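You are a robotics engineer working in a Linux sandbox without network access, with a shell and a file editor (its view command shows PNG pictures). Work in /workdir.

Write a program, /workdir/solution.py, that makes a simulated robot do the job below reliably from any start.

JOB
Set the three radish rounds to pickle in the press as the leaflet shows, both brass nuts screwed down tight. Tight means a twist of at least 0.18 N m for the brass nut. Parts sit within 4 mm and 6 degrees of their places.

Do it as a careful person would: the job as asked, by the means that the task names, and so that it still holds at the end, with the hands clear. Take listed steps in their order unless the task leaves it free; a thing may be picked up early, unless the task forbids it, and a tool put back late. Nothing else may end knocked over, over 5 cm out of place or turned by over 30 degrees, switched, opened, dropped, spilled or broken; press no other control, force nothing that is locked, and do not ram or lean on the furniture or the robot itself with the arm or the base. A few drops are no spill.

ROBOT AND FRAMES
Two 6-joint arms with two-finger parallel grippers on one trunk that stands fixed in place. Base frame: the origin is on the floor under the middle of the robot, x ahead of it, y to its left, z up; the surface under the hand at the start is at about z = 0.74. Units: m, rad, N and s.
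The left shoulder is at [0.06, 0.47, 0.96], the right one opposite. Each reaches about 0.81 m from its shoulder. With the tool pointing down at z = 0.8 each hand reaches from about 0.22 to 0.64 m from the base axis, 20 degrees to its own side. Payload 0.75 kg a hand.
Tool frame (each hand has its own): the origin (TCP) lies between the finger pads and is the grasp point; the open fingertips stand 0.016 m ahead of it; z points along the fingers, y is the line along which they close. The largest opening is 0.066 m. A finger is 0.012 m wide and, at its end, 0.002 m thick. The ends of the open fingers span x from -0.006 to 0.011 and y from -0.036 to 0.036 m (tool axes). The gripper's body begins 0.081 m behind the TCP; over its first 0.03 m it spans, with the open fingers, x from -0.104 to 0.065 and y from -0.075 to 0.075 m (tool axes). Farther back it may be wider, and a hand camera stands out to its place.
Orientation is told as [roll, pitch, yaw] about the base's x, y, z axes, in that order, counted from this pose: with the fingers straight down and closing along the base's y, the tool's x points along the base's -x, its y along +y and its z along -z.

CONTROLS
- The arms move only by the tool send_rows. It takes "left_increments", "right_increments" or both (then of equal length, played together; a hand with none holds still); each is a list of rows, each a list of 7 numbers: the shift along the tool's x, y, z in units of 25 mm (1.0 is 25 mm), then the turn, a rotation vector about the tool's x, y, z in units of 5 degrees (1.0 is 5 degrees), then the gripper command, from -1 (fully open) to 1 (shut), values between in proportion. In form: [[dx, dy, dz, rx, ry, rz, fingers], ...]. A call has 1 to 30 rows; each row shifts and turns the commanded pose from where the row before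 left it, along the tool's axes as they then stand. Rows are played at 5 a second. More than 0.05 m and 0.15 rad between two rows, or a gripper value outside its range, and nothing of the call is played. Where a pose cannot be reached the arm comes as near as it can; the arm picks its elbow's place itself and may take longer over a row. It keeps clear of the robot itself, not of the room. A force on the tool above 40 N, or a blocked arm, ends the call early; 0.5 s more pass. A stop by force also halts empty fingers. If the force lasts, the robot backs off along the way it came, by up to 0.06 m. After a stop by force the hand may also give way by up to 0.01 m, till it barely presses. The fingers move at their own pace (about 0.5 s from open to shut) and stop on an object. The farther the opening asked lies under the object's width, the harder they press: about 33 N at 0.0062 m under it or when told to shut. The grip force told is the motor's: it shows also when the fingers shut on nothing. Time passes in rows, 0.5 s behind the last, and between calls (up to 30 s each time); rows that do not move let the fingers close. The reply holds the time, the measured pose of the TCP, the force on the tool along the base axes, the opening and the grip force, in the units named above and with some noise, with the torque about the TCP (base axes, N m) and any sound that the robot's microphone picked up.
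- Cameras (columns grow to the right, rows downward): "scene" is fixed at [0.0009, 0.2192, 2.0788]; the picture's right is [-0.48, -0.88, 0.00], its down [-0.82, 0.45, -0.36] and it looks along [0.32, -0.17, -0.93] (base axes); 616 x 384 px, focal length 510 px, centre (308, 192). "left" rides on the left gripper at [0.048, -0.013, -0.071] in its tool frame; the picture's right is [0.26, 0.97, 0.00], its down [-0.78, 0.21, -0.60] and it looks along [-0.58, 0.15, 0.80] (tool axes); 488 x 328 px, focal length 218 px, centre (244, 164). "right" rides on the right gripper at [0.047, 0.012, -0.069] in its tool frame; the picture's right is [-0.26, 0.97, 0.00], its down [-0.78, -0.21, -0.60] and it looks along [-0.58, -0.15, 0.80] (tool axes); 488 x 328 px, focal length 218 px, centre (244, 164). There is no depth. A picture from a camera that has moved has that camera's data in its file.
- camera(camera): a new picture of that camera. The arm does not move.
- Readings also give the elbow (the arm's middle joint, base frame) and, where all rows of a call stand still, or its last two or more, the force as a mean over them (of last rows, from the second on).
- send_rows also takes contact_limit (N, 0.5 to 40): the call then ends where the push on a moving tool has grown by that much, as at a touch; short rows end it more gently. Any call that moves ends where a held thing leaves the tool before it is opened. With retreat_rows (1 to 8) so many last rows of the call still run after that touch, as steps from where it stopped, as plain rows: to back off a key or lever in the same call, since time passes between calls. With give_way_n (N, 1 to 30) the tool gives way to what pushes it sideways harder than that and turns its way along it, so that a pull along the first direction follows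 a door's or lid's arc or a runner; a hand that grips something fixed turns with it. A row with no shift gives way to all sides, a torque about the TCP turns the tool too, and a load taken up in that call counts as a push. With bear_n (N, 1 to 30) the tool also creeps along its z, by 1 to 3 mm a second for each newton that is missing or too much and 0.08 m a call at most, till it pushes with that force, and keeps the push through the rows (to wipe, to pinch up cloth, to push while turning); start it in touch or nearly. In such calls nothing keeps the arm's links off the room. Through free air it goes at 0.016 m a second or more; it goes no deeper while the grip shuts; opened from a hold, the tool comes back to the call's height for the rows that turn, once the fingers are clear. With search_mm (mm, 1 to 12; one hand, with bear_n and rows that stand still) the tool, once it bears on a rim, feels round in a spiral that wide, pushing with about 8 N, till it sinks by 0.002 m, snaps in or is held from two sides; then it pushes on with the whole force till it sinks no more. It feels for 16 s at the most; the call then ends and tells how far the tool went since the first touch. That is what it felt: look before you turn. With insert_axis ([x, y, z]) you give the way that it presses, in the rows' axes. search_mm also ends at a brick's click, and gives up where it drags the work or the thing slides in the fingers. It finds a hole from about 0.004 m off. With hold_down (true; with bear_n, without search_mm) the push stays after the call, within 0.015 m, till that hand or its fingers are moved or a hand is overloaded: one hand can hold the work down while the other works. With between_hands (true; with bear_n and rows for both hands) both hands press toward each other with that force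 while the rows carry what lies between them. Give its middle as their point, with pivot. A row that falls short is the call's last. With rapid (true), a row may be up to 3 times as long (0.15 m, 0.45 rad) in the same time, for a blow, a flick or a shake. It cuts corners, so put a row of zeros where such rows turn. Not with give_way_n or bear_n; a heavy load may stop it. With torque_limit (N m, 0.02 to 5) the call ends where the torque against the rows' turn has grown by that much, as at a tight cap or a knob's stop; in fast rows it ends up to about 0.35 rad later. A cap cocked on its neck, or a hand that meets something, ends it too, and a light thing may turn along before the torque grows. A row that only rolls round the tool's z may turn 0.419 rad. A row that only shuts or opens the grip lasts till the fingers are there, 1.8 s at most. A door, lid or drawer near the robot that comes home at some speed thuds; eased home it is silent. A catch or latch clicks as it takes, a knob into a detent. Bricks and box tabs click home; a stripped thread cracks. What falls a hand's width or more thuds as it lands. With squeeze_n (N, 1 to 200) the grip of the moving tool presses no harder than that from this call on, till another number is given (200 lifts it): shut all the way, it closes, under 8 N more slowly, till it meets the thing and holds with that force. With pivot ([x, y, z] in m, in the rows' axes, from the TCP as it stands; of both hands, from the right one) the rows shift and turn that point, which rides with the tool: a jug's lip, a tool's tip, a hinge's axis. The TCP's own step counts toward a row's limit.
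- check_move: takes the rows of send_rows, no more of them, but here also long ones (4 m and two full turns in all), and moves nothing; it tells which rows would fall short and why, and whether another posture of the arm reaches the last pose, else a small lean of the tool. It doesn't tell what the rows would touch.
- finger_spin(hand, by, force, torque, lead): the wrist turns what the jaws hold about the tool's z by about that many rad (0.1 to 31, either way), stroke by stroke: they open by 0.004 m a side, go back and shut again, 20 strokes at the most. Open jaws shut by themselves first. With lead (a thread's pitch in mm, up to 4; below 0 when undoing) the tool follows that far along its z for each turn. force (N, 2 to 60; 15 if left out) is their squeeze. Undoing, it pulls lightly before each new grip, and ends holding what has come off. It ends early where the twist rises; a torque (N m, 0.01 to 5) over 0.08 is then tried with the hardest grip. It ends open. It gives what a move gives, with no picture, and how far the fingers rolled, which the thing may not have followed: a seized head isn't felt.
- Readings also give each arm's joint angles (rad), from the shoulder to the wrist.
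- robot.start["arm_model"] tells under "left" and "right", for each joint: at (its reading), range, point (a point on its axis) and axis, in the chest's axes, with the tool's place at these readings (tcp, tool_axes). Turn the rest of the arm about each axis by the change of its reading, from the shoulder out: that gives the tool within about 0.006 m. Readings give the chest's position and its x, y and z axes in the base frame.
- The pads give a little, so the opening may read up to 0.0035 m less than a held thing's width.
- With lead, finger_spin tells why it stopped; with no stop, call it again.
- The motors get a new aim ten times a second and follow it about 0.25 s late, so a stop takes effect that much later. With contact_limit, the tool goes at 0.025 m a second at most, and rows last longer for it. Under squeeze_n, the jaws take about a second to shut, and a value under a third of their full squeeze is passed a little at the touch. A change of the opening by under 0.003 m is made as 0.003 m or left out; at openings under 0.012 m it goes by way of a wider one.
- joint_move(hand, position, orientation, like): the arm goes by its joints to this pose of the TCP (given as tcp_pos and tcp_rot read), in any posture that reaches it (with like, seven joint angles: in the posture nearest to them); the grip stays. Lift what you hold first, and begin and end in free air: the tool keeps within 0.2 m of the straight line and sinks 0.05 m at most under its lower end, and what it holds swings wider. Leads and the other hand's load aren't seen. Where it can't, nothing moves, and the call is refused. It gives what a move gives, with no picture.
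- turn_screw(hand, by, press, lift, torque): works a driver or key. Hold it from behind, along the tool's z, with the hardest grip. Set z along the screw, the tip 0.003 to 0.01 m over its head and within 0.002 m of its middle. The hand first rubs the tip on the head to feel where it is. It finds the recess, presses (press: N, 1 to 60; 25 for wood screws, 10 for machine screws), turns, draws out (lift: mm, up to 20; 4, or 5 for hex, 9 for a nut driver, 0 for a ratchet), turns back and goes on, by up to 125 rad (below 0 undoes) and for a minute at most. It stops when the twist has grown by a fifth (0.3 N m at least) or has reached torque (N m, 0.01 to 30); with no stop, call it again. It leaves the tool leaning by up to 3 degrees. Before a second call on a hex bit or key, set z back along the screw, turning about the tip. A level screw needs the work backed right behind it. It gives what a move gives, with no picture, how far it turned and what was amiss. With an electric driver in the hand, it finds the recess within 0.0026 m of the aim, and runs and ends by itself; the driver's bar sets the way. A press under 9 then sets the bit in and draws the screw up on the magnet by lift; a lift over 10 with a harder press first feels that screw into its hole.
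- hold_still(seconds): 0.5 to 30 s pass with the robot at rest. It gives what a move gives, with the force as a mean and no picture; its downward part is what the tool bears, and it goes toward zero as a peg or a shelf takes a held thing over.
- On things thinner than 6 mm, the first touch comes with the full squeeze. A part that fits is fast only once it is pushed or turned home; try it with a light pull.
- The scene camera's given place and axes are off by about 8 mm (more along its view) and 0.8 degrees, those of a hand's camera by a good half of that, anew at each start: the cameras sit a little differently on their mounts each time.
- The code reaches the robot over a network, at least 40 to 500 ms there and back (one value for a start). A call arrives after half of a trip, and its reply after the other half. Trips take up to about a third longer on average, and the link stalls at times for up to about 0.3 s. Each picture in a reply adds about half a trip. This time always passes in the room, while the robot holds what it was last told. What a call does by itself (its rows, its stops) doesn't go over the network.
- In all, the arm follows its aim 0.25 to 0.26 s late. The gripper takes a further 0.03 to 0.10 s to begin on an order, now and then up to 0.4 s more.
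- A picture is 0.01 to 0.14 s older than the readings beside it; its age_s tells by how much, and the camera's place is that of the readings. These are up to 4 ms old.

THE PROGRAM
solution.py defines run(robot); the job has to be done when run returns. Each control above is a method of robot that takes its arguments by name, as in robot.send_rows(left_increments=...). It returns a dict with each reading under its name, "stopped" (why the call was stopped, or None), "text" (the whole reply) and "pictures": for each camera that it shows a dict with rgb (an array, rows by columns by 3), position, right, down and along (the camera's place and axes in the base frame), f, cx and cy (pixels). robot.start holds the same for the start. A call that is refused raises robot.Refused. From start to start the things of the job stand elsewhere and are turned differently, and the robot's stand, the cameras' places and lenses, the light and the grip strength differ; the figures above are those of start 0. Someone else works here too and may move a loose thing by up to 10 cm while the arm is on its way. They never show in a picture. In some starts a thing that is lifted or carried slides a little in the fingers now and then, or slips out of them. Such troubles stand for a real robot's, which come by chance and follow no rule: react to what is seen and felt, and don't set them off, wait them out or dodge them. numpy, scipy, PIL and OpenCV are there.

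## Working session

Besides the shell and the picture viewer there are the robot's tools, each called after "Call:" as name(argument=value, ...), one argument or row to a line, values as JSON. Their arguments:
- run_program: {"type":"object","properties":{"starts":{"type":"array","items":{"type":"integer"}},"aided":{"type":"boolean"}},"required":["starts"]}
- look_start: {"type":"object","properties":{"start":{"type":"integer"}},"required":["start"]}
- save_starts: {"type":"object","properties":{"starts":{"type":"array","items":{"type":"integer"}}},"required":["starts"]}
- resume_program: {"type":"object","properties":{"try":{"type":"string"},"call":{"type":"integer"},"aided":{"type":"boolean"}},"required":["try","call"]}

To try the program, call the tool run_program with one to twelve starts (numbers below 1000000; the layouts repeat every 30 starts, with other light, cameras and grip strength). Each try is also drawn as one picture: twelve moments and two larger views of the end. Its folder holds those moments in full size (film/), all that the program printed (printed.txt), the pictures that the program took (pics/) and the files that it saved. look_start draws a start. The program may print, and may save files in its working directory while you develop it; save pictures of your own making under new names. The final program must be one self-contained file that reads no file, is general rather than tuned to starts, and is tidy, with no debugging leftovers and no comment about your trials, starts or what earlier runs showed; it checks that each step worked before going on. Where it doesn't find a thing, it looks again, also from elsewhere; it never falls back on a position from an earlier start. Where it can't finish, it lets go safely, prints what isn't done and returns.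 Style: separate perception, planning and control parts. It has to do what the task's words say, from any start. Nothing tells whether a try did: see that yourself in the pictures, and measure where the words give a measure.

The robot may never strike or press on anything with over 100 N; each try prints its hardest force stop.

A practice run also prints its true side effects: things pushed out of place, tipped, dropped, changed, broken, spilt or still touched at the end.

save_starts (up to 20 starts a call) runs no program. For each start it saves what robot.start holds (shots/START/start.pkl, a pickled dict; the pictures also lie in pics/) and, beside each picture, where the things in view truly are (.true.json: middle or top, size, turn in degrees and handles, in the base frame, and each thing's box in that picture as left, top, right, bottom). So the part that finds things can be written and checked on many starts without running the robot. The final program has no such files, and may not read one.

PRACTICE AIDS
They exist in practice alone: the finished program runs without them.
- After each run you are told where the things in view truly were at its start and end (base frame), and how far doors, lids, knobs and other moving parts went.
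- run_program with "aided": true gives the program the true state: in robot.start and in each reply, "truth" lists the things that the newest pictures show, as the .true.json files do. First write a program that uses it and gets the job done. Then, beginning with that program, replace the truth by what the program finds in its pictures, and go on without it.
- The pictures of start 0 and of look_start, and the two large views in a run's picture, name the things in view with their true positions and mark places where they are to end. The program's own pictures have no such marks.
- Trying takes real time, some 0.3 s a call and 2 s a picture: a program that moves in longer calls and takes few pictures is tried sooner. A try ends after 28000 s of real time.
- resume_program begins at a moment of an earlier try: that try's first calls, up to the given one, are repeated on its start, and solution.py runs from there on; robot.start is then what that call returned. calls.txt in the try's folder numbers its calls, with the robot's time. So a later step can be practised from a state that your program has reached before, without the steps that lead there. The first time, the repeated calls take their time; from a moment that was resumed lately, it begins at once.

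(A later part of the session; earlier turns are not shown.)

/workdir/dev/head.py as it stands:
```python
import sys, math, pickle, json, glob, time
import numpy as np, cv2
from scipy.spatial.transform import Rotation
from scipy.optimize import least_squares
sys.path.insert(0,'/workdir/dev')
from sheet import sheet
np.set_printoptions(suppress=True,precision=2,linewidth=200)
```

```bash
cd /workdir && cat src/50_arm* src/60_bench* 
```

```text
# ======================================================================================
# Control: a soft arm with friction in its joints
# ======================================================================================

class Setback(Exception):
    """A step did not go as planned; it can be tried afresh."""


class Arm:
    """Moves one tool to true poses, making up for joint offsets, sag and friction."""

    TOUCH = 4.5  # an upward force beyond this is not the joints' friction

    def __init__(self, robot, hand):
        self.robot, self.hand, self.model = robot, hand, ArmModel(hand)
        self.trim = np.zeros(6)  # what the joints have lately lacked in free air
        self.fingers, self.shot = -1.0, None
        self.load = self.hold = None  # the thing in the fingers, and its pose along the tool's axes
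        self._read(robot.start)
        self.command = read_pose(robot.start, hand)

    def _read(self, reply):
        self.reply = reply
        self.joints = joints_for(self.hand, read_pose(reply, self.hand))
        self.opening = reply[self.hand + "_opening"]
        self.borne = reply[self.hand + "_ft_force"][2]

    @property
    def true_joints(self):
        return self.joints + self.model.offsets

    @property
    def tool(self):
        return self.model.tool(self.joints)

    def _anchor(self):
        """After a stop or a built-in skill the command starts from where the tool stands."""
        self.command = forward(self.hand, self.joints)

    def _aim(self, wanted, way):
        """The command that brings the joints to these true angles, as they move this way."""
        reach = np.linalg.norm((wrist_of(forward(self.hand, wanted)) - SHOULDER[self.hand])[:2])
        sag = np.array([0, 42 * reach, 8, 0, 0, 0]) * 1e-3
        friction = np.array([4, 23 * reach, 5.5, 1, 1, 3.5]) * 1e-3
        aim = wanted - self.model.offsets - sag + way * friction + self.trim
        aim[2] = max(aim[2], 0.3)
        return forward(self.hand, aim)

    def _play(self, commands, **options):
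        rows = []
        for target in commands:
            step = difference(self.command, target)
            count = max(1, math.ceil(np.linalg.norm(step[:3]) / 0.048),
                        math.ceil(np.linalg.norm(step[3:]) / 0.145))
            start = self.command
            for k in range(1, count + 1):
                waypoint = blend(start, target, k / count)
                step = difference(self.command, waypoint)
                rows.append([*map(float, step[:3] / 0.025), *map(float, np.degrees(step[3:]) / 5),
                             self.fingers])
                self.command = waypoint
        for first in range(0, len(rows), 30):
            self._read(self.robot.send_rows(**{self.hand + "_increments": rows[first:first + 30]},
                                            **options))
            if self.reply["stopped"] or "out of reach" in self.reply["text"]:
                self._anchor()
                raise Setback(f"the {self.hand} arm stopped short ({self.reply['stopped']})")

    def press(self, path):
        """Aim through true joint angles, whatever holds the arm back; tells which way each went."""
        previous, way, commands = self.true_joints, np.zeros(6), []
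        for wanted in path:
            change = np.where(np.abs(wanted - previous) > 1.5e-3, wanted - previous, 0.0)
            way, previous = np.where(change != 0, np.sign(change), way), previous + change
            commands.append(self._aim(wanted, way))
        self._play(commands)
        return way

    def follow(self, path):
        """Go through true joint angles in free air, and learn from what the joints lack at the end."""
        way = self.press(path)
        lack = np.clip(path[-1] - self.true_joints, -0.015, 0.015)
        self.trim = np.clip(self.trim + np.where(way == 0, 0.2, 0.35) * lack, -0.02, 0.02)

    def move(self, goal, pace=0.015):
        self.follow(straight_path(self.hand, self.tool, goal, pace))

    def push(self, goal, pace=0.015, start=None):
        self.press(straight_path(self.hand, self.tool if start is None else start, goal, pace))

    def nudge(self, goal):
        """A short step. The big joints stick, so the smaller ones do their last millimetres."""
        now, wanted = self.true_joints, joints_for(self.hand, goal)
        if abs(wanted[0] - now[0]) < 0.0035:
            wanted[0] = now[0]
        kept = np.r_[wanted[0], now[1:]]
        lever = (wrist_of(forward(self.hand, kept + 1e-4 * np.eye(6)[2]))
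                 - wrist_of(forward(self.hand, kept))) / 1e-4
        gap = wrist_of(goal) - wrist_of(forward(self.hand, kept))
        bend = gap[2] / lever[2] if abs(gap[2]) > 0.0015 else 0.0
        if np.linalg.norm(gap - bend * lever) < 0.0025 and abs(gap[2]) < 0.007:
            wanted[1:3] = now[1:3] + [0, bend]
        wrist = wrist_of(forward(self.hand, wanted))
        across = (goal[:2, 3] - wrist[:2]) / HAND_LENGTH
        axis = np.r_[across, -math.sqrt(1 - across @ across)]
        R = rot_exp(np.cross(goal[:3, 2], axis)) @ goal[:3, :3]
        wanted = joints_for(self.hand, pose(wrist + HAND_LENGTH * axis, R))
        self.follow([now + 0.7 * (wanted - now), wanted])

    def miss(self, goal):
        """How far the tool is off sideways, in height and in its turn about the vertical."""
        gap = self.tool[:3, 3] - goal[:3, 3]
        return np.linalg.norm(gap[:2]), gap[2], rot_log(self.tool[:3, :3] @ goal[:3, :3].T)[2]

    def settle(self, goal, within, height=0.003, turn=0.012, rounds=6):
        for _ in range(rounds):
            aside, above, twist = self.miss(goal)
            if aside < within and abs(above) < height and abs(twist) < turn:
                break
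            self.nudge(goal)

    def descend(self, goal, stride=0.008):
        """Down till something bears the tool, and no farther than goal; tells whether it met it."""
        level = self.tool[2, 3]
        while level > goal[2, 3]:
            start = raised(self.tool, min(level - self.tool[2, 3], 0))
            level = max(level - stride, goal[2, 3])
            self.push(raised(goal, level - goal[2, 3]), 0.005, start)
            if self.borne > self.TOUCH or self.tool[2, 3] - level > 0.014:
                self.relax()
                return True
        return False

    def relax(self):
        """Take the command back to where the tool is, so that it no longer pushes."""
        rest = self._aim(self.true_joints, 0)
        self._play([blend(self.command, rest, share) for share in (0.5, 1.0)])

    def jump(self, goal):
        """Go by the robot's own joint move, which also sets the command anew."""
        aim = joints_for(self.hand, goal) - self.model.offsets
        command = forward(self.hand, aim)
        angles = Rotation.from_matrix(command[:3, :3] @ POINTING_DOWN).as_euler("xyz")
        self._read(self.robot.joint_move(hand=self.hand, position=command[:3, 3].tolist(),
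                                         orientation=angles.tolist(),
                                         like=np.insert(aim, 2, 0.0).tolist()))
        self.command, self.trim = command, np.zeros(6)

    def feel(self, force, **options):
        """Let the robot itself press straight down, and feel for a hole if the options say so."""
        down = self.command[:3, :3].T @ -UP
        self._read(self.robot.send_rows(**{self.hand + "_increments": [[0.0] * 6 + [self.fingers]] * 5},
                                        bear_n=force, insert_axis=down.tolist(), **options))
        self._anchor()

    def spin(self, **options):
        self._read(self.robot.finger_spin(hand=self.hand, **options))
        self.fingers = float(np.clip(1 - 2 * self.opening / FULL_OPENING, -1, 1))
        self._anchor()

    def set_fingers(self, opening, **options):
        fingers = float(np.clip(1 - 2 * opening / FULL_OPENING, -1, 1))
        if fingers != self.fingers:
            self.fingers = fingers
            self._play([self.command], **options)

    def shoot(self):
        record = self.robot.camera(camera=self.hand)["pictures"][self.hand]
        joints = joints_for(self.hand, told_place(record) @ inverse(CAMERA_MOUNT[self.hand]))
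        self.shot = Shot(self.hand, record["rgb"], told_lens(record), joints, self.opening)
        return self.shot

    def blank_picture(self):
        """The camera's lens and what the fingers now cover, for planning a view."""
        return self.model.picture(self.shot._replace(opening=self.opening))


# ======================================================================================
# Control: moving about the table and looking at it
# ======================================================================================

class Bench:
    """Both arms, of which one works at a time, and what the cameras tell of the table."""

    # Swing and lean (degrees) and distance of the views from which an arm is calibrated.
    CALIBRATION_VIEWS = ((90, 45, 0.42), (-60, 45, 0.42), (-80, 15, 0.25), (110, 15, 0.25))

    def __init__(self, robot):
        self.robot, self.world = robot, World()
        self.arms = {hand: Arm(robot, hand) for hand in SIDE}
        self.models = {hand: arm.model for hand, arm in self.arms.items()}
        self.parked, self.correction = set(), np.eye(4)

    def travel(self, arm, goal):
        arm.follow(route(arm.model, Terrain(self.world, arm.load), moving_points(arm), arm.tool,
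                         within_reach(arm.model, goal), 0.025 if arm.load else 0.04))

    def park(self, *hands):
        for hand in sorted(set(hands) - self.parked):
            if self.world.clutter is not None:
                self.travel(self.arms[hand], park_pose(hand))
            self.arms[hand].jump(park_pose(hand))
            self.parked.add(hand)

    def use(self, hand):
        self.park(*(other for other in SIDE if other != hand))
        self.parked.discard(hand)
        return self.arms[hand]

    def overview(self):
        self.park(*SIDE)
        return self.robot.camera(camera="scene")["pictures"]["scene"]

    def calibrate(self):
        world, record = self.world, self.overview()
        world.search(scene_picture(record), [world.tub])
        if world.tub.pose is None:
            raise Setback("the tub is not to be seen")
        calibration = Calibration(self.models, world.tub.pose)
        for hand in SIDE:
            arm, shots = self.use(hand), []
            for swing, lean, distance in self.CALIBRATION_VIEWS:
                view = view_pose(hand, world.tub.position + 0.04 * UP, *np.radians([swing, lean]), distance)
                arm.follow(joint_path(arm.true_joints, joints_for(hand, within_reach(arm.model, view)), 0.04))
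                shots.append(arm.shoot())
            if not calibration.add_fingers(shots) or sum(calibration.add(shot, TUB, 0.55) for shot in shots) < 3:
                raise Setback(f"the {hand} camera does not show the fingers and the tub")
        self.correction = scene_correction(record, world.tub.pose, calibration.tub)
        world.place(world.tub, calibration.tub)

    def survey(self):
        """Find everything that is not yet in the tub afresh."""
        world, picture = self.world, scene_picture(self.overview(), self.correction)
        world.renew(picture)
        world.chart(picture)
        if world.missing():
            raise Setback(f"the {world.missing()[0].shape.name} is not to be seen")

    def picture(self, arm, widths=(0.25, 1.0, 2.5)):
        """A picture from the hand; what the hand holds is placed in it."""
        picture = arm.model.picture(arm.shoot())
        if arm.load:
            tool, thing = picture.place @ inverse(arm.model.mount), arm.load
            sighting = fit_in_hand(picture, thing.shape, tool, arm.hold, widths)
            if sighting.support < 0.3:
                raise Setback(f"the {thing.shape.name} has shifted in the fingers")
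            thing.pose, arm.hold = sighting.pose, inverse(tool) @ sighting.pose
        return picture

    def locate(self, picture, thing, doubt):
        """Correct the pose of a thing that lies about where it is expected."""
        sighting = fit(picture, thing.shape, thing.pose, doubt, self.world.others(thing))
        if sighting.support < 0.5 or sighting.count < 12:
            raise Setback(f"the {thing.shape.name} is not where it was")
        self.world.place(thing, sighting.pose)

    def look(self, arm, thing, near, focus=np.eye(4)):
        """Find a thing from the place round this tool pose that shows it best; returns the picture."""
        self.world.lay_flat(thing)
        self.travel(arm, vantage(self.world, arm, thing, near, focus))
        picture = self.picture(arm)
        self.locate(picture, thing, resting_doubt(thing.shape, 6, 4))
        return picture

    def look_again(self, arm, thing, shift_mm=1.5):
        """Refine a pose that was just found, if enough of the thing shows from here."""
        picture = self.picture(arm)
        if len(telling_edges(picture, thing.shape, thing.pose, self.world.others(thing))) >= 25:
            self.locate(picture, thing, (shift_mm / 1.5) ** 2 * resting_doubt(thing.shape, 1.5, 0.6))
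```

```bash
cd /workdir && cat src/61* src/62* src/70* dev/j1.py dev/rec.py dev/go.sh tmp/opt.py dev/lib.py
```

```text
# ======================================================================================
# Control: carrying, sliding and drawing things
# ======================================================================================

def approach(bench, arm, thing, local, clearance):
    """Bring the open hand over its pose along the thing's axes, by sight; returns that pose."""
    arm.set_fingers(FULL_OPENING)
    bench.look(arm, thing, raised(upright(thing.pose) @ local, clearance))
    hover = within_reach(arm.model, raised(upright(thing.pose) @ local, clearance))
    bench.travel(arm, hover)
    arm.settle(hover, 0.003, 0.005, 0.03)
    bench.look_again(arm, thing)
    return upright(thing.pose) @ local


def grasp(arm, goal, grips, opening):
    """Go down round the thing and close on it."""
    arm.set_fingers(opening)
    arm.settle(raised(goal, arm.miss(goal)[1]), 0.002, 0.005)
    arm.descend(goal, stride=0.012)
    if arm.miss(goal)[1] > 0.008:
        raise Setback("the fingers came down on something")
    arm.set_fingers(0.0, squeeze_n=grips.squeeze)
    if abs(arm.opening - grips.width) > 0.005:
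        raise Setback("the fingers did not close on the part")


def rise(arm, height):
    """Straight up, as far as the reach allows; a push that the arm has built up is let go first."""
    arm.relax()
    arm.move(within_reach(arm.model, raised(arm.tool, height)), 0.01)


def depth_of(shape, grip):
    """How far the fingertips reach below the thing's top."""
    return shape.size[2] - apply(grip, [0, 0, FINGERTIP])[2] + 0.004


def pick(bench, carry):
    thing, arm = carry.thing, bench.use(carry.hand)
    thing.pose = thing.pose @ carry.turn
    goal = approach(bench, arm, thing, carry.grip, depth_of(thing.shape, carry.grip) + 0.012)
    grasp(arm, goal, GRIPS[thing.shape], carry.opening)
    arm.load, arm.hold = thing, inverse(arm.tool) @ thing.pose
    arm.hold[1, 3] = inverse(carry.grip)[1, 3]
    rise(arm, 0.025)
    bench.picture(arm, widths=(1.0, 2.5))
    return arm


def release(arm, gap):
    """Open a little; tells how far the fingers have to rise to be clear of the thing."""
    thing, depth = arm.load, depth_of(arm.load.shape, inverse(arm.hold))
    thing.pose, arm.load = arm.tool @ arm.hold, None
    arm.set_fingers(GRIPS[thing.shape].width + gap)
    return depth


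def put_down(bench, arm, target):
    thing = arm.load
    bench.travel(arm, raised(target @ inverse(arm.hold), 0.03))
    bench.picture(arm)
    goal = target @ inverse(arm.hold)
    arm.move(raised(goal, 0.012))
    arm.descend(raised(goal, -0.016))
    rise(arm, release(arm, 0.014) + 0.03)
    arm.set_fingers(FULL_OPENING)
    bench.world.lay_flat(thing)
    bench.locate(bench.picture(arm), thing, resting_doubt(thing.shape, 4, 3))


def slide(bench, plan):
    """Press shut fingertips on the thing and take it along."""
    thing, arm = plan.thing, bench.use(plan.hand)
    press = approach(bench, arm, thing, inverse(upright(thing.pose)) @ plan.press, 0.02)
    arm.set_fingers(0.0, squeeze_n=200)
    arm.descend(raised(press, -0.016))
    press = arm.tool
    arm.push(raised(press, -0.011))
    haul(arm, raised(press, -0.011), plan.shift)
    thing.pose = shifted(thing.pose, (arm.tool - press)[:3, 3] * [1, 1, 0])
    rise(arm, 0.05)


def haul(arm, start, shift):
    """Draw something along the table; the aim leads by as much as friction needs."""
    goal, aim = shifted(start, shift), start
    for _ in range(6):
        rest = (goal - arm.tool)[:3, 3] * [1, 1, 0]
        if rest @ unit(shift) < 0.003 or np.linalg.norm((aim - arm.tool)[:2, 3]) > 0.06:
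            break
        arm.push(shifted(aim, rest), 0.008, aim)
        aim = shifted(aim, rest)
    arm.relax()


def drag(bench, plan):
    """Take the tub by a post and draw it along."""
    tub, arm = bench.world.tub, bench.use(plan.hand)
    local = plan.post @ plan.grip
    goal = approach(bench, arm, tub, local, depth_of(TUB, local) + 0.012)
    grasp(arm, goal, GRIPS[POST], GRIPS[POST].width + 0.016)
    start = arm.tool
    haul(arm, start, plan.shift)
    post = (tub.pose @ plan.post + arm.tool - start)[:2, 3]
    along = unit(post - (tub.pose @ inverse(plan.post))[:2, 3]) * np.sign(plan.post[0, 3])
    bench.world.place(tub, flat_pose(*(post - along * plan.post[0, 3]), math.atan2(*along[::-1])))
    arm.set_fingers(GRIPS[POST].width + 0.016)
    rise(arm, depth_of(TUB, local) + 0.03)
    arm.set_fingers(FULL_OPENING)
    bench.locate(bench.picture(arm), tub, resting_doubt(TUB, 8, 5))


# ======================================================================================
# Control: putting parts in their seats
# ======================================================================================

def line_up(bench, arm, local, height, focus):
    """Hold the load so high over its pose along the tub's axes, by sight; returns the tool's goal."""
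    tub = bench.world.tub

    def goal():
        return tub.pose @ local @ inverse(arm.hold)

    bench.look(arm, tub, raised(goal(), height), focus)
    bench.travel(arm, raised(goal(), height + 0.004))
    for _ in range(2):
        bench.look_again(arm, tub, 0.5)
        arm.settle(raised(goal(), height), 0.001, turn=0.007)
    return goal()


def wiggle(arm, radius):
    """Bear down lightly and go round in small circles, twisting to and fro."""
    start, turns = arm.tool, np.linspace(0, 4 * math.pi, 25)[1:]
    swell = np.sin(turns / 4) ** 2
    path = [pose(start[:3, 3] + size * radius * heading(angle) - 0.006 * UP,
                 rot_z(size * radius * 5 * math.sin(2.5 * angle)) @ start[:3, :3])
            for angle, size in zip(turns, np.sqrt(swell))]
    arm.press(joints_for(arm.hand, np.array(path)))
    arm.relax()


def lower_in(arm, goal):
    """Down onto the seat; a part that catches on an edge is worked free."""
    for radius in (0.004, 0.007, None):
        if arm.descend(raised(goal, 0.008)) and radius:
            wiggle(arm, radius)
    if arm.miss(goal)[1] < 0.014:
        arm.settle(raised(goal, arm.miss(goal)[1]), 0.001, 0.01, rounds=3)
        arm.descend(raised(goal, -0.016), stride=0.006)
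    if arm.miss(goal)[1] > 0.006:
        raise Setback(f"the {arm.load.shape.name} does not go in")


def leave(bench, arm, seat, gap):
    """Let go of the load in its seat and see where it has come to lie."""
    thing, tub = arm.load, bench.world.tub
    rise(arm, release(arm, gap) + seat.entry + 0.01)
    arm.set_fingers(FULL_OPENING)
    thing.seat = inverse(tub.pose) @ thing.pose
    picture = bench.look(arm, tub, arm.tool, seat.pose)
    bench.locate(picture, thing, spread(2, 2))
    thing.seat = inverse(tub.pose) @ thing.pose


def put_in_tub(bench, arm, seat, local):
    lower_in(arm, line_up(bench, arm, local, seat.entry + 0.007, local))
    leave(bench, arm, seat, 0.005)


def probes(step, rings):
    """Offsets to try in turn: none at first, then round ever wider rings."""
    yield from (np.zeros(3), np.zeros(3))
    for ring in range(1, rings + 1):
        yield from circle(2 * ring * step, 6 * ring)[0]


def hole_heights(bench, arm):
    """How far the two holes of the held bar stand above the tops of the studs, by sight."""
    bench.picture(arm, widths=(1.0, 2.5))
    bar = inverse(bench.world.tub.pose) @ arm.load.pose
    return [(bar @ post)[2, 3] - TUB.size[2] for post in POST_PLACES]


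def put_on_posts(bench, arm, seat, local):
    """The bar is tipped a little, so that the hole between the fingers takes its stud first."""
    tub, hole = bench.world.tub, POST_PLACES[0]

    def goal(tip=0.0, swing=0.0):
        turn = pose(rotation=rot_z(swing) @ rot_y(-tip))
        return tub.pose @ local @ hole @ turn @ inverse(hole) @ inverse(arm.hold)

    line_up(bench, arm, inverse(tub.pose) @ goal(0.025) @ arm.hold, seat.entry + 0.005,
            raised(local @ hole, seat.entry))
    for offset in probes(0.002, 2):
        arm.settle(raised(shifted(goal(0.025), offset), seat.entry + 0.005), 0.001, turn=0.005)
        arm.descend(raised(shifted(goal(0.025), offset), seat.entry - 0.013), stride=0.006)
        if hole_heights(bench, arm)[0] < -0.005:
            break
        rise(arm, 0.008)
    else:
        raise Setback("the bar does not go on the first post")
    bench.world.place(tub, shifted(tub.pose, (arm.load.pose @ hole - tub.pose @ local @ hole)[:3, 3] * [1, 1, 0]))
    for swing in (0, 0, 1, -1, 2, -2, 3, -3):
        arm.descend(raised(goal(0.0, 0.009 * swing), seat.entry - 0.013), stride=0.004)
        arm.push(raised(goal(0.0, 0.009 * swing), seat.entry - 0.013), 0.003)
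        if hole_heights(bench, arm)[1] < -0.005:
            break
        arm.settle(raised(goal(0.05, 0.009 * swing), seat.entry - 0.008), 0.002, turn=0.005)
    else:
        raise Setback("the bar does not go on the second post")
    arm.descend(raised(goal(), -0.012), stride=0.006)
    leave(bench, arm, seat, 0.014)


def screw_on(bench, arm, seat, local):
    thing, tub = arm.load, bench.world.tub
    goal = line_up(bench, arm, local, seat.entry + 0.006, raised(local, seat.entry))
    arm.descend(goal, stride=0.005)
    arm.feel(5, search_mm=4)
    for _ in range(6):
        arm.spin(by=20, force=15, torque=0.3, lead=1.25)
        thing.pose = arm.tool @ arm.hold
        bench.picture(arm)
    release(arm, 0.014)
    thing.seat = local
    rise(arm, 0.05)


# ======================================================================================
# The job
# ======================================================================================

class Job:
    FITTINGS = {GRID: put_in_tub, RADISH: put_in_tub, PLATE: put_in_tub, BAR: put_on_posts, NUT: screw_on}

    def __init__(self, robot):
        self.bench = Bench(robot)
        self.world = self.bench.world
        self.planner = Planner(self.world, self.bench.models)

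    def perform(self, move):
        bench = self.bench
        if isinstance(move, Slide):
            slide(bench, move)
            bench.survey()
        elif isinstance(move, Drag):
            drag(bench, move)
        elif move.seat is None:
            put_down(bench, pick(bench, move), move.target)
        else:
            local = inverse(self.world.tub.pose) @ move.target
            self.FITTINGS[move.seat.shape](bench, pick(bench, move), move.seat, local)

    def recover(self, why):
        bench = self.bench
        for hand, arm in bench.arms.items():
            if hand not in bench.parked:
                rise(arm, 0.06)
                assert not arm.load
                arm.set_fingers(FULL_OPENING)
        bench.survey()

    def place_tub(self):
        for _ in range(8):
            move = self.planner.tub_move()
            if move is None:
                return
            try:
                self.perform(move)
            except Setback as why:
                self.recover(why)

    def fill(self, seat):
        for _ in range(8):
            move = self.planner.next_move([t for t in self.world.things
                                           if t.shape is seat.shape and t.seat is None], seat)
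            if move is None:
                break
            try:
                self.perform(move)
                if isinstance(move, Carry) and move.seat:
                    return
            except Setback as why:
                self.recover(why)
        raise Setback("no way was found")
def run(robot):
    robot=Recorder(robot); instrument(robot); job=Job(robot); P=robot.P; off=0
    try:
        if RESUME: restore(job,robot,RESUME); off=robot.n
        else: job.bench.calibrate(); job.bench.survey(); P('surveyed')
        job.place_tub(); seats=[GRID_SEAT,*RADISH_SEATS,PLATE_SEAT,BAR_SEAT,*NUT_SEATS]
        for s in seats[sum(t.seat is not None for t in job.world.things):UPTO]: job.fill(s)
        checkpoint(job,robot); job.bench.park(*SIDE)
    except Exception: P(traceback.format_exc()[-900:])
    finally: robot.save(errors={h:m.errors for h,m in job.bench.models.items()},offset=off)

import pickle, time, traceback
MAX_SETBACKS=3
np.set_printoptions(suppress=True,precision=1,linewidth=200)
class Recorder:
    def __init__(s,robot): s._r=robot; s.start=robot.start; s.Refused=robot.Refused; s.log=[('start',{},robot.start)]; s.out=open('dev.txt','w'); s.truth=robot.start.get('truth'); s.t=0; s.n=0; s.fits=[]
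    def __getattr__(s,name):
        if name.startswith('__'): raise AttributeError(name)
        def call(**kw):
            rep=getattr(s._r,name)(**kw); s.n+=1; s.log.append((name,kw,{k:v for k,v in dict(rep).items() if k!='pictures' or name=='camera'})); s.truth=rep.get('truth') or s.truth; s.t=rep.get('t',s.t); return rep
        return call
    def P(s,*a): print(f'[{s.n} {s.t:.0f}s]',*a,file=s.out,flush=True)
    def save(s,**extra): pickle.dump(dict(log=s.log,fits=s.fits,**extra),open('log.pkl','wb'))
_SH={'press tub':TUB,'drain grid':GRID,'radish round':RADISH,'pressing plate':PLATE,'cross bar':BAR,'brass nut':NUT,'small cutting board':BOARD}
def instrument(robot):
    G=globals(); P=robot.P; old_fit=G['fit']
    def fit_(picture,shape,prior,cov,others=(),tries=3):
        s=old_fit(picture,shape,prior,cov,others,tries)
        if picture.rgb.shape[0]==328 and shape.name!='fingers' and abs(picture.place[2,3])>.1:
            d=difference(prior,s.pose); tr=[t for t in robot.truth or [] if _SH.get(t['name']) is shape]; e=''
            if tr:
                c=apply(s.pose,[0,0,shape.corners[:,2].max()/2]); t=min(tr,key=lambda t:np.linalg.norm(c-t['centre'])); e=f"err {(c-t['centre'])*1e3} yaw {math.degrees(wrap(yaw_of(s.pose)-math.radians(t['yaw']),math.pi)) if shape.symmetry else 0:.1f} tilt {math.degrees(tilt_of(s.pose)):.1f}/{t.get('tilt')}"
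            robot.fits.append(dict(n=robot.n,place=picture.place,lens=picture.lens,blocked=np.packbits(picture.blocked),shape=shape.name,prior=prior,cov=cov,pose=s.pose,others=[(a.name,b) for a,b in others],truth=robot.truth))
            P('   fit',shape.name[:5],f'{s.support:.2f}/{s.count:.0f}',d[:3]*1e3,np.degrees(d[3:]),e)
        return s
    G['fit']=fit_
    for name in ('settle','descend'):
        def wrapm(old,name=name):
            def f(self,goal,*a,**k):
                n=robot.n; r=old(self,goal,*a,**k); P('  ',name,self.hand[0],robot.n-n,np.array(self.miss(goal))*1e3,r if r is not None else ''); return r
            return f
        setattr(Arm,name,wrapm(getattr(Arm,name)))
    for name in ('feel','spin'):
        def wrapm(old,name=name):
            def f(self,*a,**k):
                T=self.tool; r=old(self,*a,**k); P('  ',name,a,k,'moved',(self.tool-T)[:3,3]*1e3,'open',round(self.opening*1e3,1),'|',self.reply['stopped'],'|',' '.join(l for l in self.reply['text'].split('\n') if not l.startswith(('left_','right_','chest','t:')))[:500]); return r
            return f
        setattr(Arm,name,wrapm(getattr(Arm,name)))
    old_h=G['hole_heights']
    def hh(b,a): r=old_h(b,a); P('   holes',np.array(r)*1e3,[(apply(inverse(b.world.tub.pose)@a.load.pose@p,[0,0,0])*1e3)[:2] for p in POST_PLACES]); return r
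    G['hole_heights']=hh
    old_r=Job.recover
    def recover(self,why): P('SETBACK',why); robot.setbacks=getattr(robot,'_r') and robot.__dict__.get('setbacks',0)+1; assert robot.setbacks<=MAX_SETBACKS; old_r(self,why)
    Job.recover=recover
    old_f=Arm.set_fingers
    def sf(self,o,**k):
        n=robot.n; old_f(self,o,**k)
        if robot.n>n and o<.066: P('   fingers',round(o*1e3),'->',round(self.opening*1e3,1),self.reply[self.hand+'_gripper_force'])
    Arm.set_fingers=sf
    old_p=Job.perform
    def perform(self,m):
        checkpoint(self,robot)
        if isinstance(m,Carry): P('CARRY',m.thing.shape.name,m.hand,'lean',round(math.degrees(math.asin(-m.grip[2,0]))),'merit',round(m.merit,1),m.thing.position[:2]*1e3,'->',m.seat.name if m.seat else m.target[:2,3]*1e3)
        elif isinstance(m,Slide): P('SLIDE',m.thing.shape.name,m.hand,round(math.degrees(math.acos(-m.press[2,2]))),m.thing.position[:2]*1e3,m.shift[:2]*1e3)
        else: P('DRAG',m.hand,m.shift[:2]*1e3)
        old_p(self,m)
        if isinstance(m,Carry) and m.seat and m.thing.seat is not None: P('  SEAT est',(m.thing.seat-m.seat.pose)[:3,3]*1e3,'true',true_seats(robot,self.world,m.thing.shape))
    Job.perform=perform
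def true_seats(robot,W,shape):
    tub=[t for t in robot.truth or [] if t['name']=='press tub']
    if not tub: return None
    y=math.radians(tub[0]['yaw']); y+=math.pi*(math.cos(y-yaw_of(W.tub.pose))<0); V=inverse(flat_pose(*tub[0]['centre'][:2],y))
    return [((apply(V,t['centre'])-[0,0,shape.size[2]/2])*1e3,t.get('tilt')) for t in robot.truth if _SH.get(t['name']) is shape and np.linalg.norm(apply(V,t['centre'])[:2]/[.125,.05])<1]
def checkpoint(job,robot):
    b=job.bench; W=b.world
    pickle.dump(dict(arms={h:{k:(v and tuple(v) if k=='shot' else v if k not in('load',) else v and W.things.index(v)) for k,v in a.__dict__.items() if k not in('robot','model','reply')} for h,a in b.arms.items()},errors={h:m.errors for h,m in b.models.items()},
        things=[(t.pose,t.seat) for t in W.things],bare=W.bare,clutter=W.clutter,parked=b.parked,correction=b.correction,board_moved=job.planner.board_moved,n=robot.n),open(f'cp{robot.n}.pkl','wb'))
def restore(job,robot,path):
    d=pickle.load(open(path,'rb')); b=job.bench; W=b.world
    for h,a in b.arms.items():
        a.__dict__.update(d['arms'][h]); a.model.errors=d['errors'][h]; a.shot=Shot(*a.shot)
        if a.load is not None: a.load=W.things[a.load]
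    for t,(p,s) in zip(W.things,d['things']): t.pose,t.seat=p,s
    W.bare,W.clutter,b.parked,b.correction,job.planner.board_moved=d['bare'],d['clutter'],d['parked'],d['correction'],d['board_moved']; robot.n=d['n']
#!/bin/bash
# go.sh [upto] [run call]
cd /workdir; R=None; [ -n "$2" ] && R="'/workdir/$(ls runs/$2*/cp$3.pkl)'"
printf "\nRESUME=$R\nUPTO=${1:-9}\n" > tmp/opt.py; dev/build.sh dev/rec.py tmp/opt.py dev/j1.py

RESUME='/workdir/runs/020_start21/cp286.pkl'
UPTO=6
import os; os.environ.setdefault('OMP_NUM_THREADS','1')
exec(open('/workdir/dev/head.py').read())
for _f in sorted(glob.glob('/workdir/src/*.py')): exec(compile(open(_f).read(),_f,'exec'))
from data import shots
def mkshot(s):
    h=s['cam']; return Shot(h,s['pic']['rgb'],told_lens(s['pic']),joints_for(h,read_pose(s['rep'],h)),s['rep'][h+'_opening'])
SH={'press tub':TUB,'drain grid':GRID,'radish round':RADISH,'pressing plate':PLATE,'cross bar':BAR,'brass nut':NUT,'small cutting board':BOARD}
def truth(things):
    return [(SH[t['name']],flat_pose(*t['centre'][:2],math.radians(t['yaw']),t['centre'][2]-t['size'][2]/2)) for t in things if t['name'] in SH]
def start_truth(s): return truth(json.load(open(f'/workdir/shots/{s%30}/pics/000_scene.true.json'))['things'])
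def overlay(pic,items,z=1,im=None):
    if im is None:
        im=cv2.resize(np.ascontiguousarray(pic.rgb[:,:,::-1]).astype(np.uint8),None,fx=z,fy=z,interpolation=cv2.INTER_CUBIC)
    P=lambda u:tuple(np.round((u+.5)*z-.5).clip(-1e4,1e4).astype(int))
    for shape,T,m in items:
        for u in pic.project(T,shape.point[visible_edges(pic,shape,T,())[0]]): cv2.circle(im,P(u),0 if z<2 else 1,(0,0,255),-1)
        if m is not None:
            for u in m.pixel: cv2.circle(im,P(u),0 if z<2 else 1,(255,0,255) if shape is GRID else (0,255,0),-1)
    return im
def load_cp(run,n):
    d=pickle.load(open(glob.glob(f'/workdir/runs/{run}*/cp{n}.pkl')[0],'rb')); W=World(); M={h:ArmModel(h) for h in SIDE}
    for h in SIDE: M[h].errors=d['errors'][h]
    for t,(p,s) in zip(W.things,d['things']): t.pose,t.seat=p,s
    W.bare,W.clutter=d['bare'],d['clutter']; return W,M,Planner(W,M)
np.set_printoptions(suppress=True,precision=2,linewidth=200)
```

```bash
cd /workdir && cat src/32_survey* src/10_geometry*
```

```text
# ======================================================================================
# Perception: finding things on the table
# ======================================================================================

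BACK = 0.715  # the work area ends this far ahead
HOLD_DOUBT = spread(np.array([2.5, 1.0, 3.0]), np.array([1.5, 3.0, 1.5]))  # along the tool's axes


class Raster:
    """Square cells over the work area; rows run along x and columns along y."""

    ORIGIN, EXTENT = np.array([0.12, -0.66]), np.array([0.72, 1.32])

    def __init__(self, cell):
        self.cell = cell
        self.shape = tuple(np.round(self.EXTENT / cell).astype(int))

    def points(self, z):
        cells = np.dstack(np.indices(self.shape))
        return np.dstack([self.ORIGIN + (cells + 0.5) * self.cell, np.full(self.shape, z)])

    def cells(self, points):
        cells = ((points[..., :2] - self.ORIGIN) / self.cell).astype(np.int32)
        return cells[..., 0].clip(0, self.shape[0] - 1), cells[..., 1].clip(0, self.shape[1] - 1)

    def hull(self, points):
        cells = (points[:, :2] - self.ORIGIN) / self.cell - 0.5
        return cv2.convexHull(np.round(cells[:, ::-1]).astype(np.int32))

    def resampled(self, image):
        return cv2.resize(image.astype(np.float32), self.shape[::-1], interpolation=cv2.INTER_NEAREST)

    def disc(self, radius):
        return cv2.getStructuringElement(cv2.MORPH_ELLIPSE, (2 * round(radius / self.cell) + 1,) * 2)


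def ramp(values, low, high):
    return np.clip((values - low) / (high - low), 0, 1).astype(np.float32)


class TopView:
    """A picture laid flat on the table, with its colours told relative to the table's."""

    RASTER, LEVEL = Raster(0.003), TABLE_Z + 0.014

    def __init__(self, picture):
        self.picture = picture
        self.points = self.RASTER.points(self.LEVEL)
        pixels = picture.project(np.eye(4), self.points)
        self.seen = sample(picture.blocked, pixels) == 0
        logs = np.log(sample(cv2.GaussianBlur(picture.rgb, (0, 0), 0.7), pixels) + 8)
        colours = np.dstack([logs[..., 0] - logs[..., 1], logs[..., 2] - logs[..., 1], logs[..., 1]])
        middle = (np.abs(self.points[..., :2] - [0.49, 0]) < [0.2, 0.33]).all(2) & self.seen
        pale = colours[middle & (colours[..., 2] > 4.5) & (colours[..., 0] < 0.04)]
        table = np.median(pale, axis=0) if len(pale) else np.zeros(3)
        red, blue, light = np.moveaxis(colours - table, 2, 0)
        self.whiteness = (blue + light).astype(np.float32)
        self.classes = {
            "brown": ramp(red, 0.14, 0.26) * ramp(-light, 0.1, 0.22),
            "green": ramp(-red, 0.2, 0.35) * ramp(-blue, 0.15, 0.3),
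            "tan": ramp(red - blue, 0.1, 0.25) * ramp(light, -0.45, -0.3) * ramp(red, -0.06, 0),
            "gold": ramp(-blue, 0.33, 0.5) * ramp(red, -0.2, -0.05) * ramp(light, -0.8, -0.55),
            "blue": ramp(blue - red, 0.18, 0.3) * ramp(blue, 0.02, 0.12),
        }
        painted = (np.abs(red) < 0.085) & (np.abs(blue) < 0.11) & (np.abs(light + 0.15) < 0.5)
        wooden = (np.abs(red - 0.1) < 0.1) & (np.abs(blue + 0.2) < 0.2) & (np.abs(light) < 0.35)
        smooth = np.hypot(*np.gradient(self.whiteness)) < 0.035
        self.table = (painted | wooden & (self.points[..., 1] < 0)) & smooth & self.seen
        self.top = self._table_top(painted & self.seen)
        reach = np.min([np.linalg.norm(self.points[..., :2] - s[:2], axis=2)
                        for s in SHOULDER.values()], axis=0)
        self.area = (self.top > 0) & self.seen & (reach < 0.80) & (self.points[..., 0] < 0.76)

    def _table_top(self, painted):
        """The hull of the broad patches that have the table's colour."""
        painted = cv2.morphologyEx(painted.astype(np.uint8), cv2.MORPH_OPEN, self.RASTER.disc(0.012))
        _, labels, stats, _ = cv2.connectedComponentsWithStats(painted)
        broad = self.points[(painted > 0) & (stats[labels, cv2.CC_STAT_AREA] > 600)]
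        top = np.zeros_like(painted)
        return cv2.fillConvexPoly(top, self.RASTER.hull(broad), 1) if len(broad) else top

    def _mean(self, image, stencil):
        stencil = stencil.astype(np.float32) / stencil.sum()
        seen = self.seen.astype(np.float32)
        return cv2.filter2D(image * seen, -1, stencil) / np.maximum(cv2.filter2D(seen, -1, stencil), 0.6)

    def _scores(self, shape, yaw):
        """How well the shape, so turned, matches at each cell."""
        half = math.ceil((shape.size[0] / 2 + 0.03) / self.RASTER.cell)
        offsets = (np.dstack(np.indices((2 * half + 1,) * 2)) - half) * self.RASTER.cell
        local = offsets @ rot_z(yaw)[:2, :2]
        outside = ((np.abs(local) - shape.size[:2] / 2).max(2) if shape.symmetry
                   else np.linalg.norm(local, axis=2) - shape.size[0] / 2)
        inside, ring = outside < -0.002, (outside > 0.003) & (outside < 0.012)
        if shape is RADISH:
            sector = np.arctan2(local[..., 1], local[..., 0]) // (math.pi / 3)
            around = np.sort([self._mean(self.whiteness, ring & (sector == k)) for k in range(-3, 3)], 0)
            contrast = self._mean(self.whiteness, inside) - (around[-1] + around[-2]) / 2
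            return 4 * np.minimum(contrast, self._mean(self.whiteness, inside) + 0.2)
        if shape is TUB:
            inside &= (np.abs(local) > [0.09, 0.046]).any(2)
        image = self.classes[CUE_NAMES[shape.cue[0]]]
        return self._mean(image, inside) - self._mean(image, ring)

    def candidates(self, shape, count):
        """Where the shape may lie, the most likely first, as points at LEVEL and turns."""
        yaws = np.arange(0, shape.symmetry or 0.01, math.pi / 24)
        scores = np.array([self._scores(shape, yaw) for yaw in yaws])
        best, found = scores.max(0) * self.area, []
        while len(found) < count and best.max() > 0.22:
            cell = np.unravel_index(best.argmax(), best.shape)
            found.append((self.points[cell], yaws[scores[:, cell[0], cell[1]].argmax()]))
            best[np.linalg.norm(self.points - self.points[cell], axis=2) < 0.7 * shape.size[1]] = 0
        return found


class Thing:
    """A part on the table; seat is its pose along the tub's axes once it is in place."""

    def __init__(self, shape, T=None):
        self.shape, self.pose, self.seat = shape, T, None

    @property
    def position(self):
        return self.pose[:3, 3]


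def resting_doubt(shape, shift_mm, turn_deg):
    """Covariance of a thing that lies flat; a round one may lean on the board's edge."""
    height, tilt = (1.5, 0.6) if shape.symmetry else (3.0, 5.0)
    return spread(np.array([shift_mm, shift_mm, height]), np.array([tilt, tilt, turn_deg]))


def fit_in_hand(picture, shape, tool, hold, widths):
    """Fit a held thing; a wider search is believed only if it does clearly better."""
    doubt, best = carried(HOLD_DOUBT, tool, tool @ hold), None
    for width in widths:
        sighting = fit(picture, shape, tool @ hold, width ** 2 * doubt)
        if best is None or sighting.count > 1.08 * best.count + 3:
            best = sighting
        if best.support > 0.92:
            break
    return best


class World:
    """Where the parts are, where the table is bare, and where other things stand."""

    def __init__(self):
        self.tub, self.grid, self.plate = Thing(TUB), Thing(GRID), Thing(PLATE)
        self.bar, self.board = Thing(BAR), Thing(BOARD)
        self.radishes, self.nuts = [Thing(RADISH) for _ in range(3)], [Thing(NUT) for _ in range(2)]
        self.things = [self.tub, self.board, self.grid, self.plate, self.bar, *self.radishes, *self.nuts]
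        self.bare = self.clutter = None

    def others(self, *excluded):
        return [(t.shape, t.pose) for t in self.things if t.pose is not None and t not in excluded]

    def missing(self):
        return [t for t in self.things if t.pose is None and t is not self.board]

    def loose_within(self, points, *excluded):
        """The parts, not yet in place, that reach into the hull of these points; nearest first."""
        def outline(corners):
            return cv2.convexHull(np.float32(corners[:, :2] / MM))

        loose = [t for t in self.things[2:] if t.seat is None and t not in excluded and
                 cv2.intersectConvexConvex(outline(points), outline(apply(t.pose, t.shape.corners)))[0]]
        return sorted(loose, key=lambda t: np.linalg.norm(t.position - points.mean(0)))

    def place(self, thing, T):
        """Set the pose of a thing; the tub takes its contents along."""
        thing.pose = T
        for seated in self.things:
            if thing is self.tub and seated.seat is not None:
                seated.pose = T @ seated.seat

    def level_under(self, point, *excluded):
        """Height of whatever a thing with its middle over this point would rest on."""
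        tops = [(T[2, 3], shape.top_at(apply(inverse(T), point)))
                for shape, T in self.others(*excluded) if shape.symmetry]
        return max((base + top for base, top in tops if top), default=TABLE_Z)

    def lay_flat(self, thing):
        """Forget the tilt and the height that another viewpoint has made out."""
        level = TABLE_Z if thing.shape in (TUB, BOARD) else self.level_under(thing.position, thing)
        self.place(thing, flat_pose(*thing.position[:2], yaw_of(thing.pose), level))

    def _confirm(self, view, thing, point, yaw):
        """Fit the thing at a candidate place; None if the picture does not bear it out."""
        eye, shape = view.picture.place[:3, 3], thing.shape
        level = TABLE_Z if shape in (TUB, BOARD) else self.level_under(point, thing)
        top = level + shape.centres[0, 2] + shape.slabs[0, 2]
        x, y, _ = eye + (point - eye) * (eye[2] - top) / (eye[2] - point[2])
        sighting = fit(view.picture, shape, flat_pose(x, y, yaw, level),
                       resting_doubt(shape, 6, 4), self.others(thing), tries=2)
        return sighting if sighting.support > 0.45 and sighting.count >= 12 else None

    def search(self, picture, wanted):
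        """Find those of the wanted things that have no pose."""
        view = TopView(picture)
        for shape in dict.fromkeys(t.shape for t in wanted if t.pose is None):
            kin = [t for t in self.things if t.shape is shape]
            for point, yaw in view.candidates(shape, len(kin) + 2):
                thing = next((t for t in kin if t.pose is None and t in wanted), None)
                sighting = thing and self._confirm(view, thing, point, yaw)
                if sighting and all(np.linalg.norm((t.pose - sighting.pose)[:2, 3]) > 0.7 * shape.size[0]
                                    for t in kin if t.pose is not None):
                    thing.pose = sighting.pose

    def renew(self, picture):
        """Drop the poses that the picture does not bear out, and search for those things."""
        for thing in self.things:
            if thing.pose is not None and thing.seat is None:
                sighting = fit(picture, thing.shape, thing.pose, resting_doubt(thing.shape, 5, 3),
                               self.others(thing), tries=1)
                if sighting.support < 0.45 or sighting.count < 12:
                    thing.pose = None
                elif np.abs(apply(sighting.pose - thing.pose, thing.shape.corners)).max() > 0.006:
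                    thing.pose = sighting.pose
        self.search(picture, self.things)
        if self.tub.pose is not None:
            self.place(self.tub, self.tub.pose)

    def chart(self, picture):
        """Take what is neither table nor one of the parts for clutter to be kept clear of."""
        view = TopView(picture)
        parts, eye = np.zeros_like(view.top), picture.place[:3, 3]
        for shape, T in self.others():
            corners = apply(T, shape.corners)
            thrown = eye + (corners - eye) * (eye[2] - view.LEVEL) / (eye[2] - corners[:, 2:])
            cv2.fillConvexPoly(parts, view.RASTER.hull(np.vstack([corners, thrown])), 1)
        ahead = view.points[..., 0]
        clutter = ~view.table & ((view.top > 0) | (ahead > 0.36))
        clutter = cv2.morphologyEx(clutter.astype(np.uint8), cv2.MORPH_CLOSE, view.RASTER.disc(0.006))
        clutter[cv2.dilate(parts, view.RASTER.disc(0.012)) > 0] = 0
        clutter = cv2.morphologyEx(clutter, cv2.MORPH_OPEN, view.RASTER.disc(0.015))
        depth = cv2.distanceTransform(clutter, cv2.DIST_L2, 3) * view.RASTER.cell
        # One picture gives no heights: broad things count as taller, and the back as a wall.
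        self.clutter = np.maximum(clutter * (TABLE_Z + 0.055 + 0.3 * depth), TABLE_Z + 1.5 * (ahead - BACK))
        self.bare = (view.top > 0) & (self.clutter <= TABLE_Z)


def scene_picture(record, correction=np.eye(4)):
    return Picture(record["rgb"], correction @ told_place(record), told_lens(record))


def scene_correction(record, rough_tub, tub):
    """The motion of the scene camera that makes it agree with the hands about the tub."""
    picture = scene_picture(record)
    doubt = carried(spread(np.array([8, 8, 20]), 0.8), picture.place, rough_tub)
    seen = fit(picture, TUB, rough_tub, doubt / 4 + resting_doubt(TUB, 3, 1)).pose
    level = flat_pose(*seen[:2, 3], yaw_of(seen), seen[2, 3])
    return flat_pose(*tub[:2, 3], yaw_of(tub)) @ inverse(level)
# ======================================================================================
# Geometry: poses are 4 x 4 matrices, lengths are in metres
# ======================================================================================

MM = 0.001
UP = np.array([0.0, 0.0, 1.0])
TABLE_Z = 0.74


def rot_y(a):
    c, s = math.cos(a), math.sin(a)
    return np.array([[c, 0.0, s], [0.0, 1.0, 0.0], [-s, 0.0, c]])


def rot_z(a):
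    c, s = math.cos(a), math.sin(a)
    return np.array([[c, -s, 0.0], [s, c, 0.0], [0.0, 0.0, 1.0]])


def rot_exp(vector):
    return cv2.Rodrigues(np.array(vector, float))[0]


def rot_log(matrix):
    return Rotation.from_matrix(matrix).as_rotvec()


def pose(position=(0, 0, 0), rotation=np.eye(3)):
    T = np.eye(4)
    T[:3, :3], T[:3, 3] = rotation, position
    return T


def flat_pose(x, y, yaw, z=TABLE_Z):
    return pose((x, y, z), rot_z(yaw))


def turn_pose(yaw):
    return pose(rotation=rot_z(yaw))


def inverse(T):
    return pose(-T[:3, :3].T @ T[:3, 3], T[:3, :3].T)


def apply(T, points):
    return np.asarray(points) @ T[:3, :3].T + T[:3, 3]


def apply_all(poses, points):
    return points @ poses[:, :3, :3].transpose(0, 2, 1) + poses[:, None, :3, 3]


def shifted(T, offset):
    """One pose or a stack of poses, moved by one offset or a stack of offsets."""
    change = np.zeros((*np.shape(offset)[:-1], 4, 4))
    change[..., :3, 3] = offset
    return T + change


def raised(T, height):
    return shifted(T, height * UP)


def nudged(T, step):
    """T after a shift and a rotation vector, both along its own axes."""
    return T @ pose(step[:3], rot_exp(step[3:6]))


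def difference(A, B):
    """The step for which nudged(A, step) is B."""
    D = inverse(A) @ B
    return np.r_[D[:3, 3], rot_log(D[:3, :3])]


def blend(A, B, share):
    return nudged(A, share * difference(A, B))


def yaw_of(T):
    return math.atan2(T[1, 0], T[0, 0])


def tilt_of(T):
    return math.acos(min(1.0, max(-1.0, T[2, 2])))


def wrap(angle, period=2 * math.pi):
    return (angle + period / 2) % period - period / 2


def unit(vectors):
    vectors = np.asarray(vectors, float)
    return vectors / np.maximum(np.linalg.norm(vectors, axis=-1, keepdims=True), 1e-12)


def heading(angle):
    return np.array([math.cos(angle), math.sin(angle), 0.0])


def spread(shift_mm, turn_deg):
    """Covariance of a pose, along its own axes, from its standard deviations."""
    return np.diag(np.r_[np.ones(3) * shift_mm * MM, np.radians(np.ones(3) * turn_deg)] ** 2)
```

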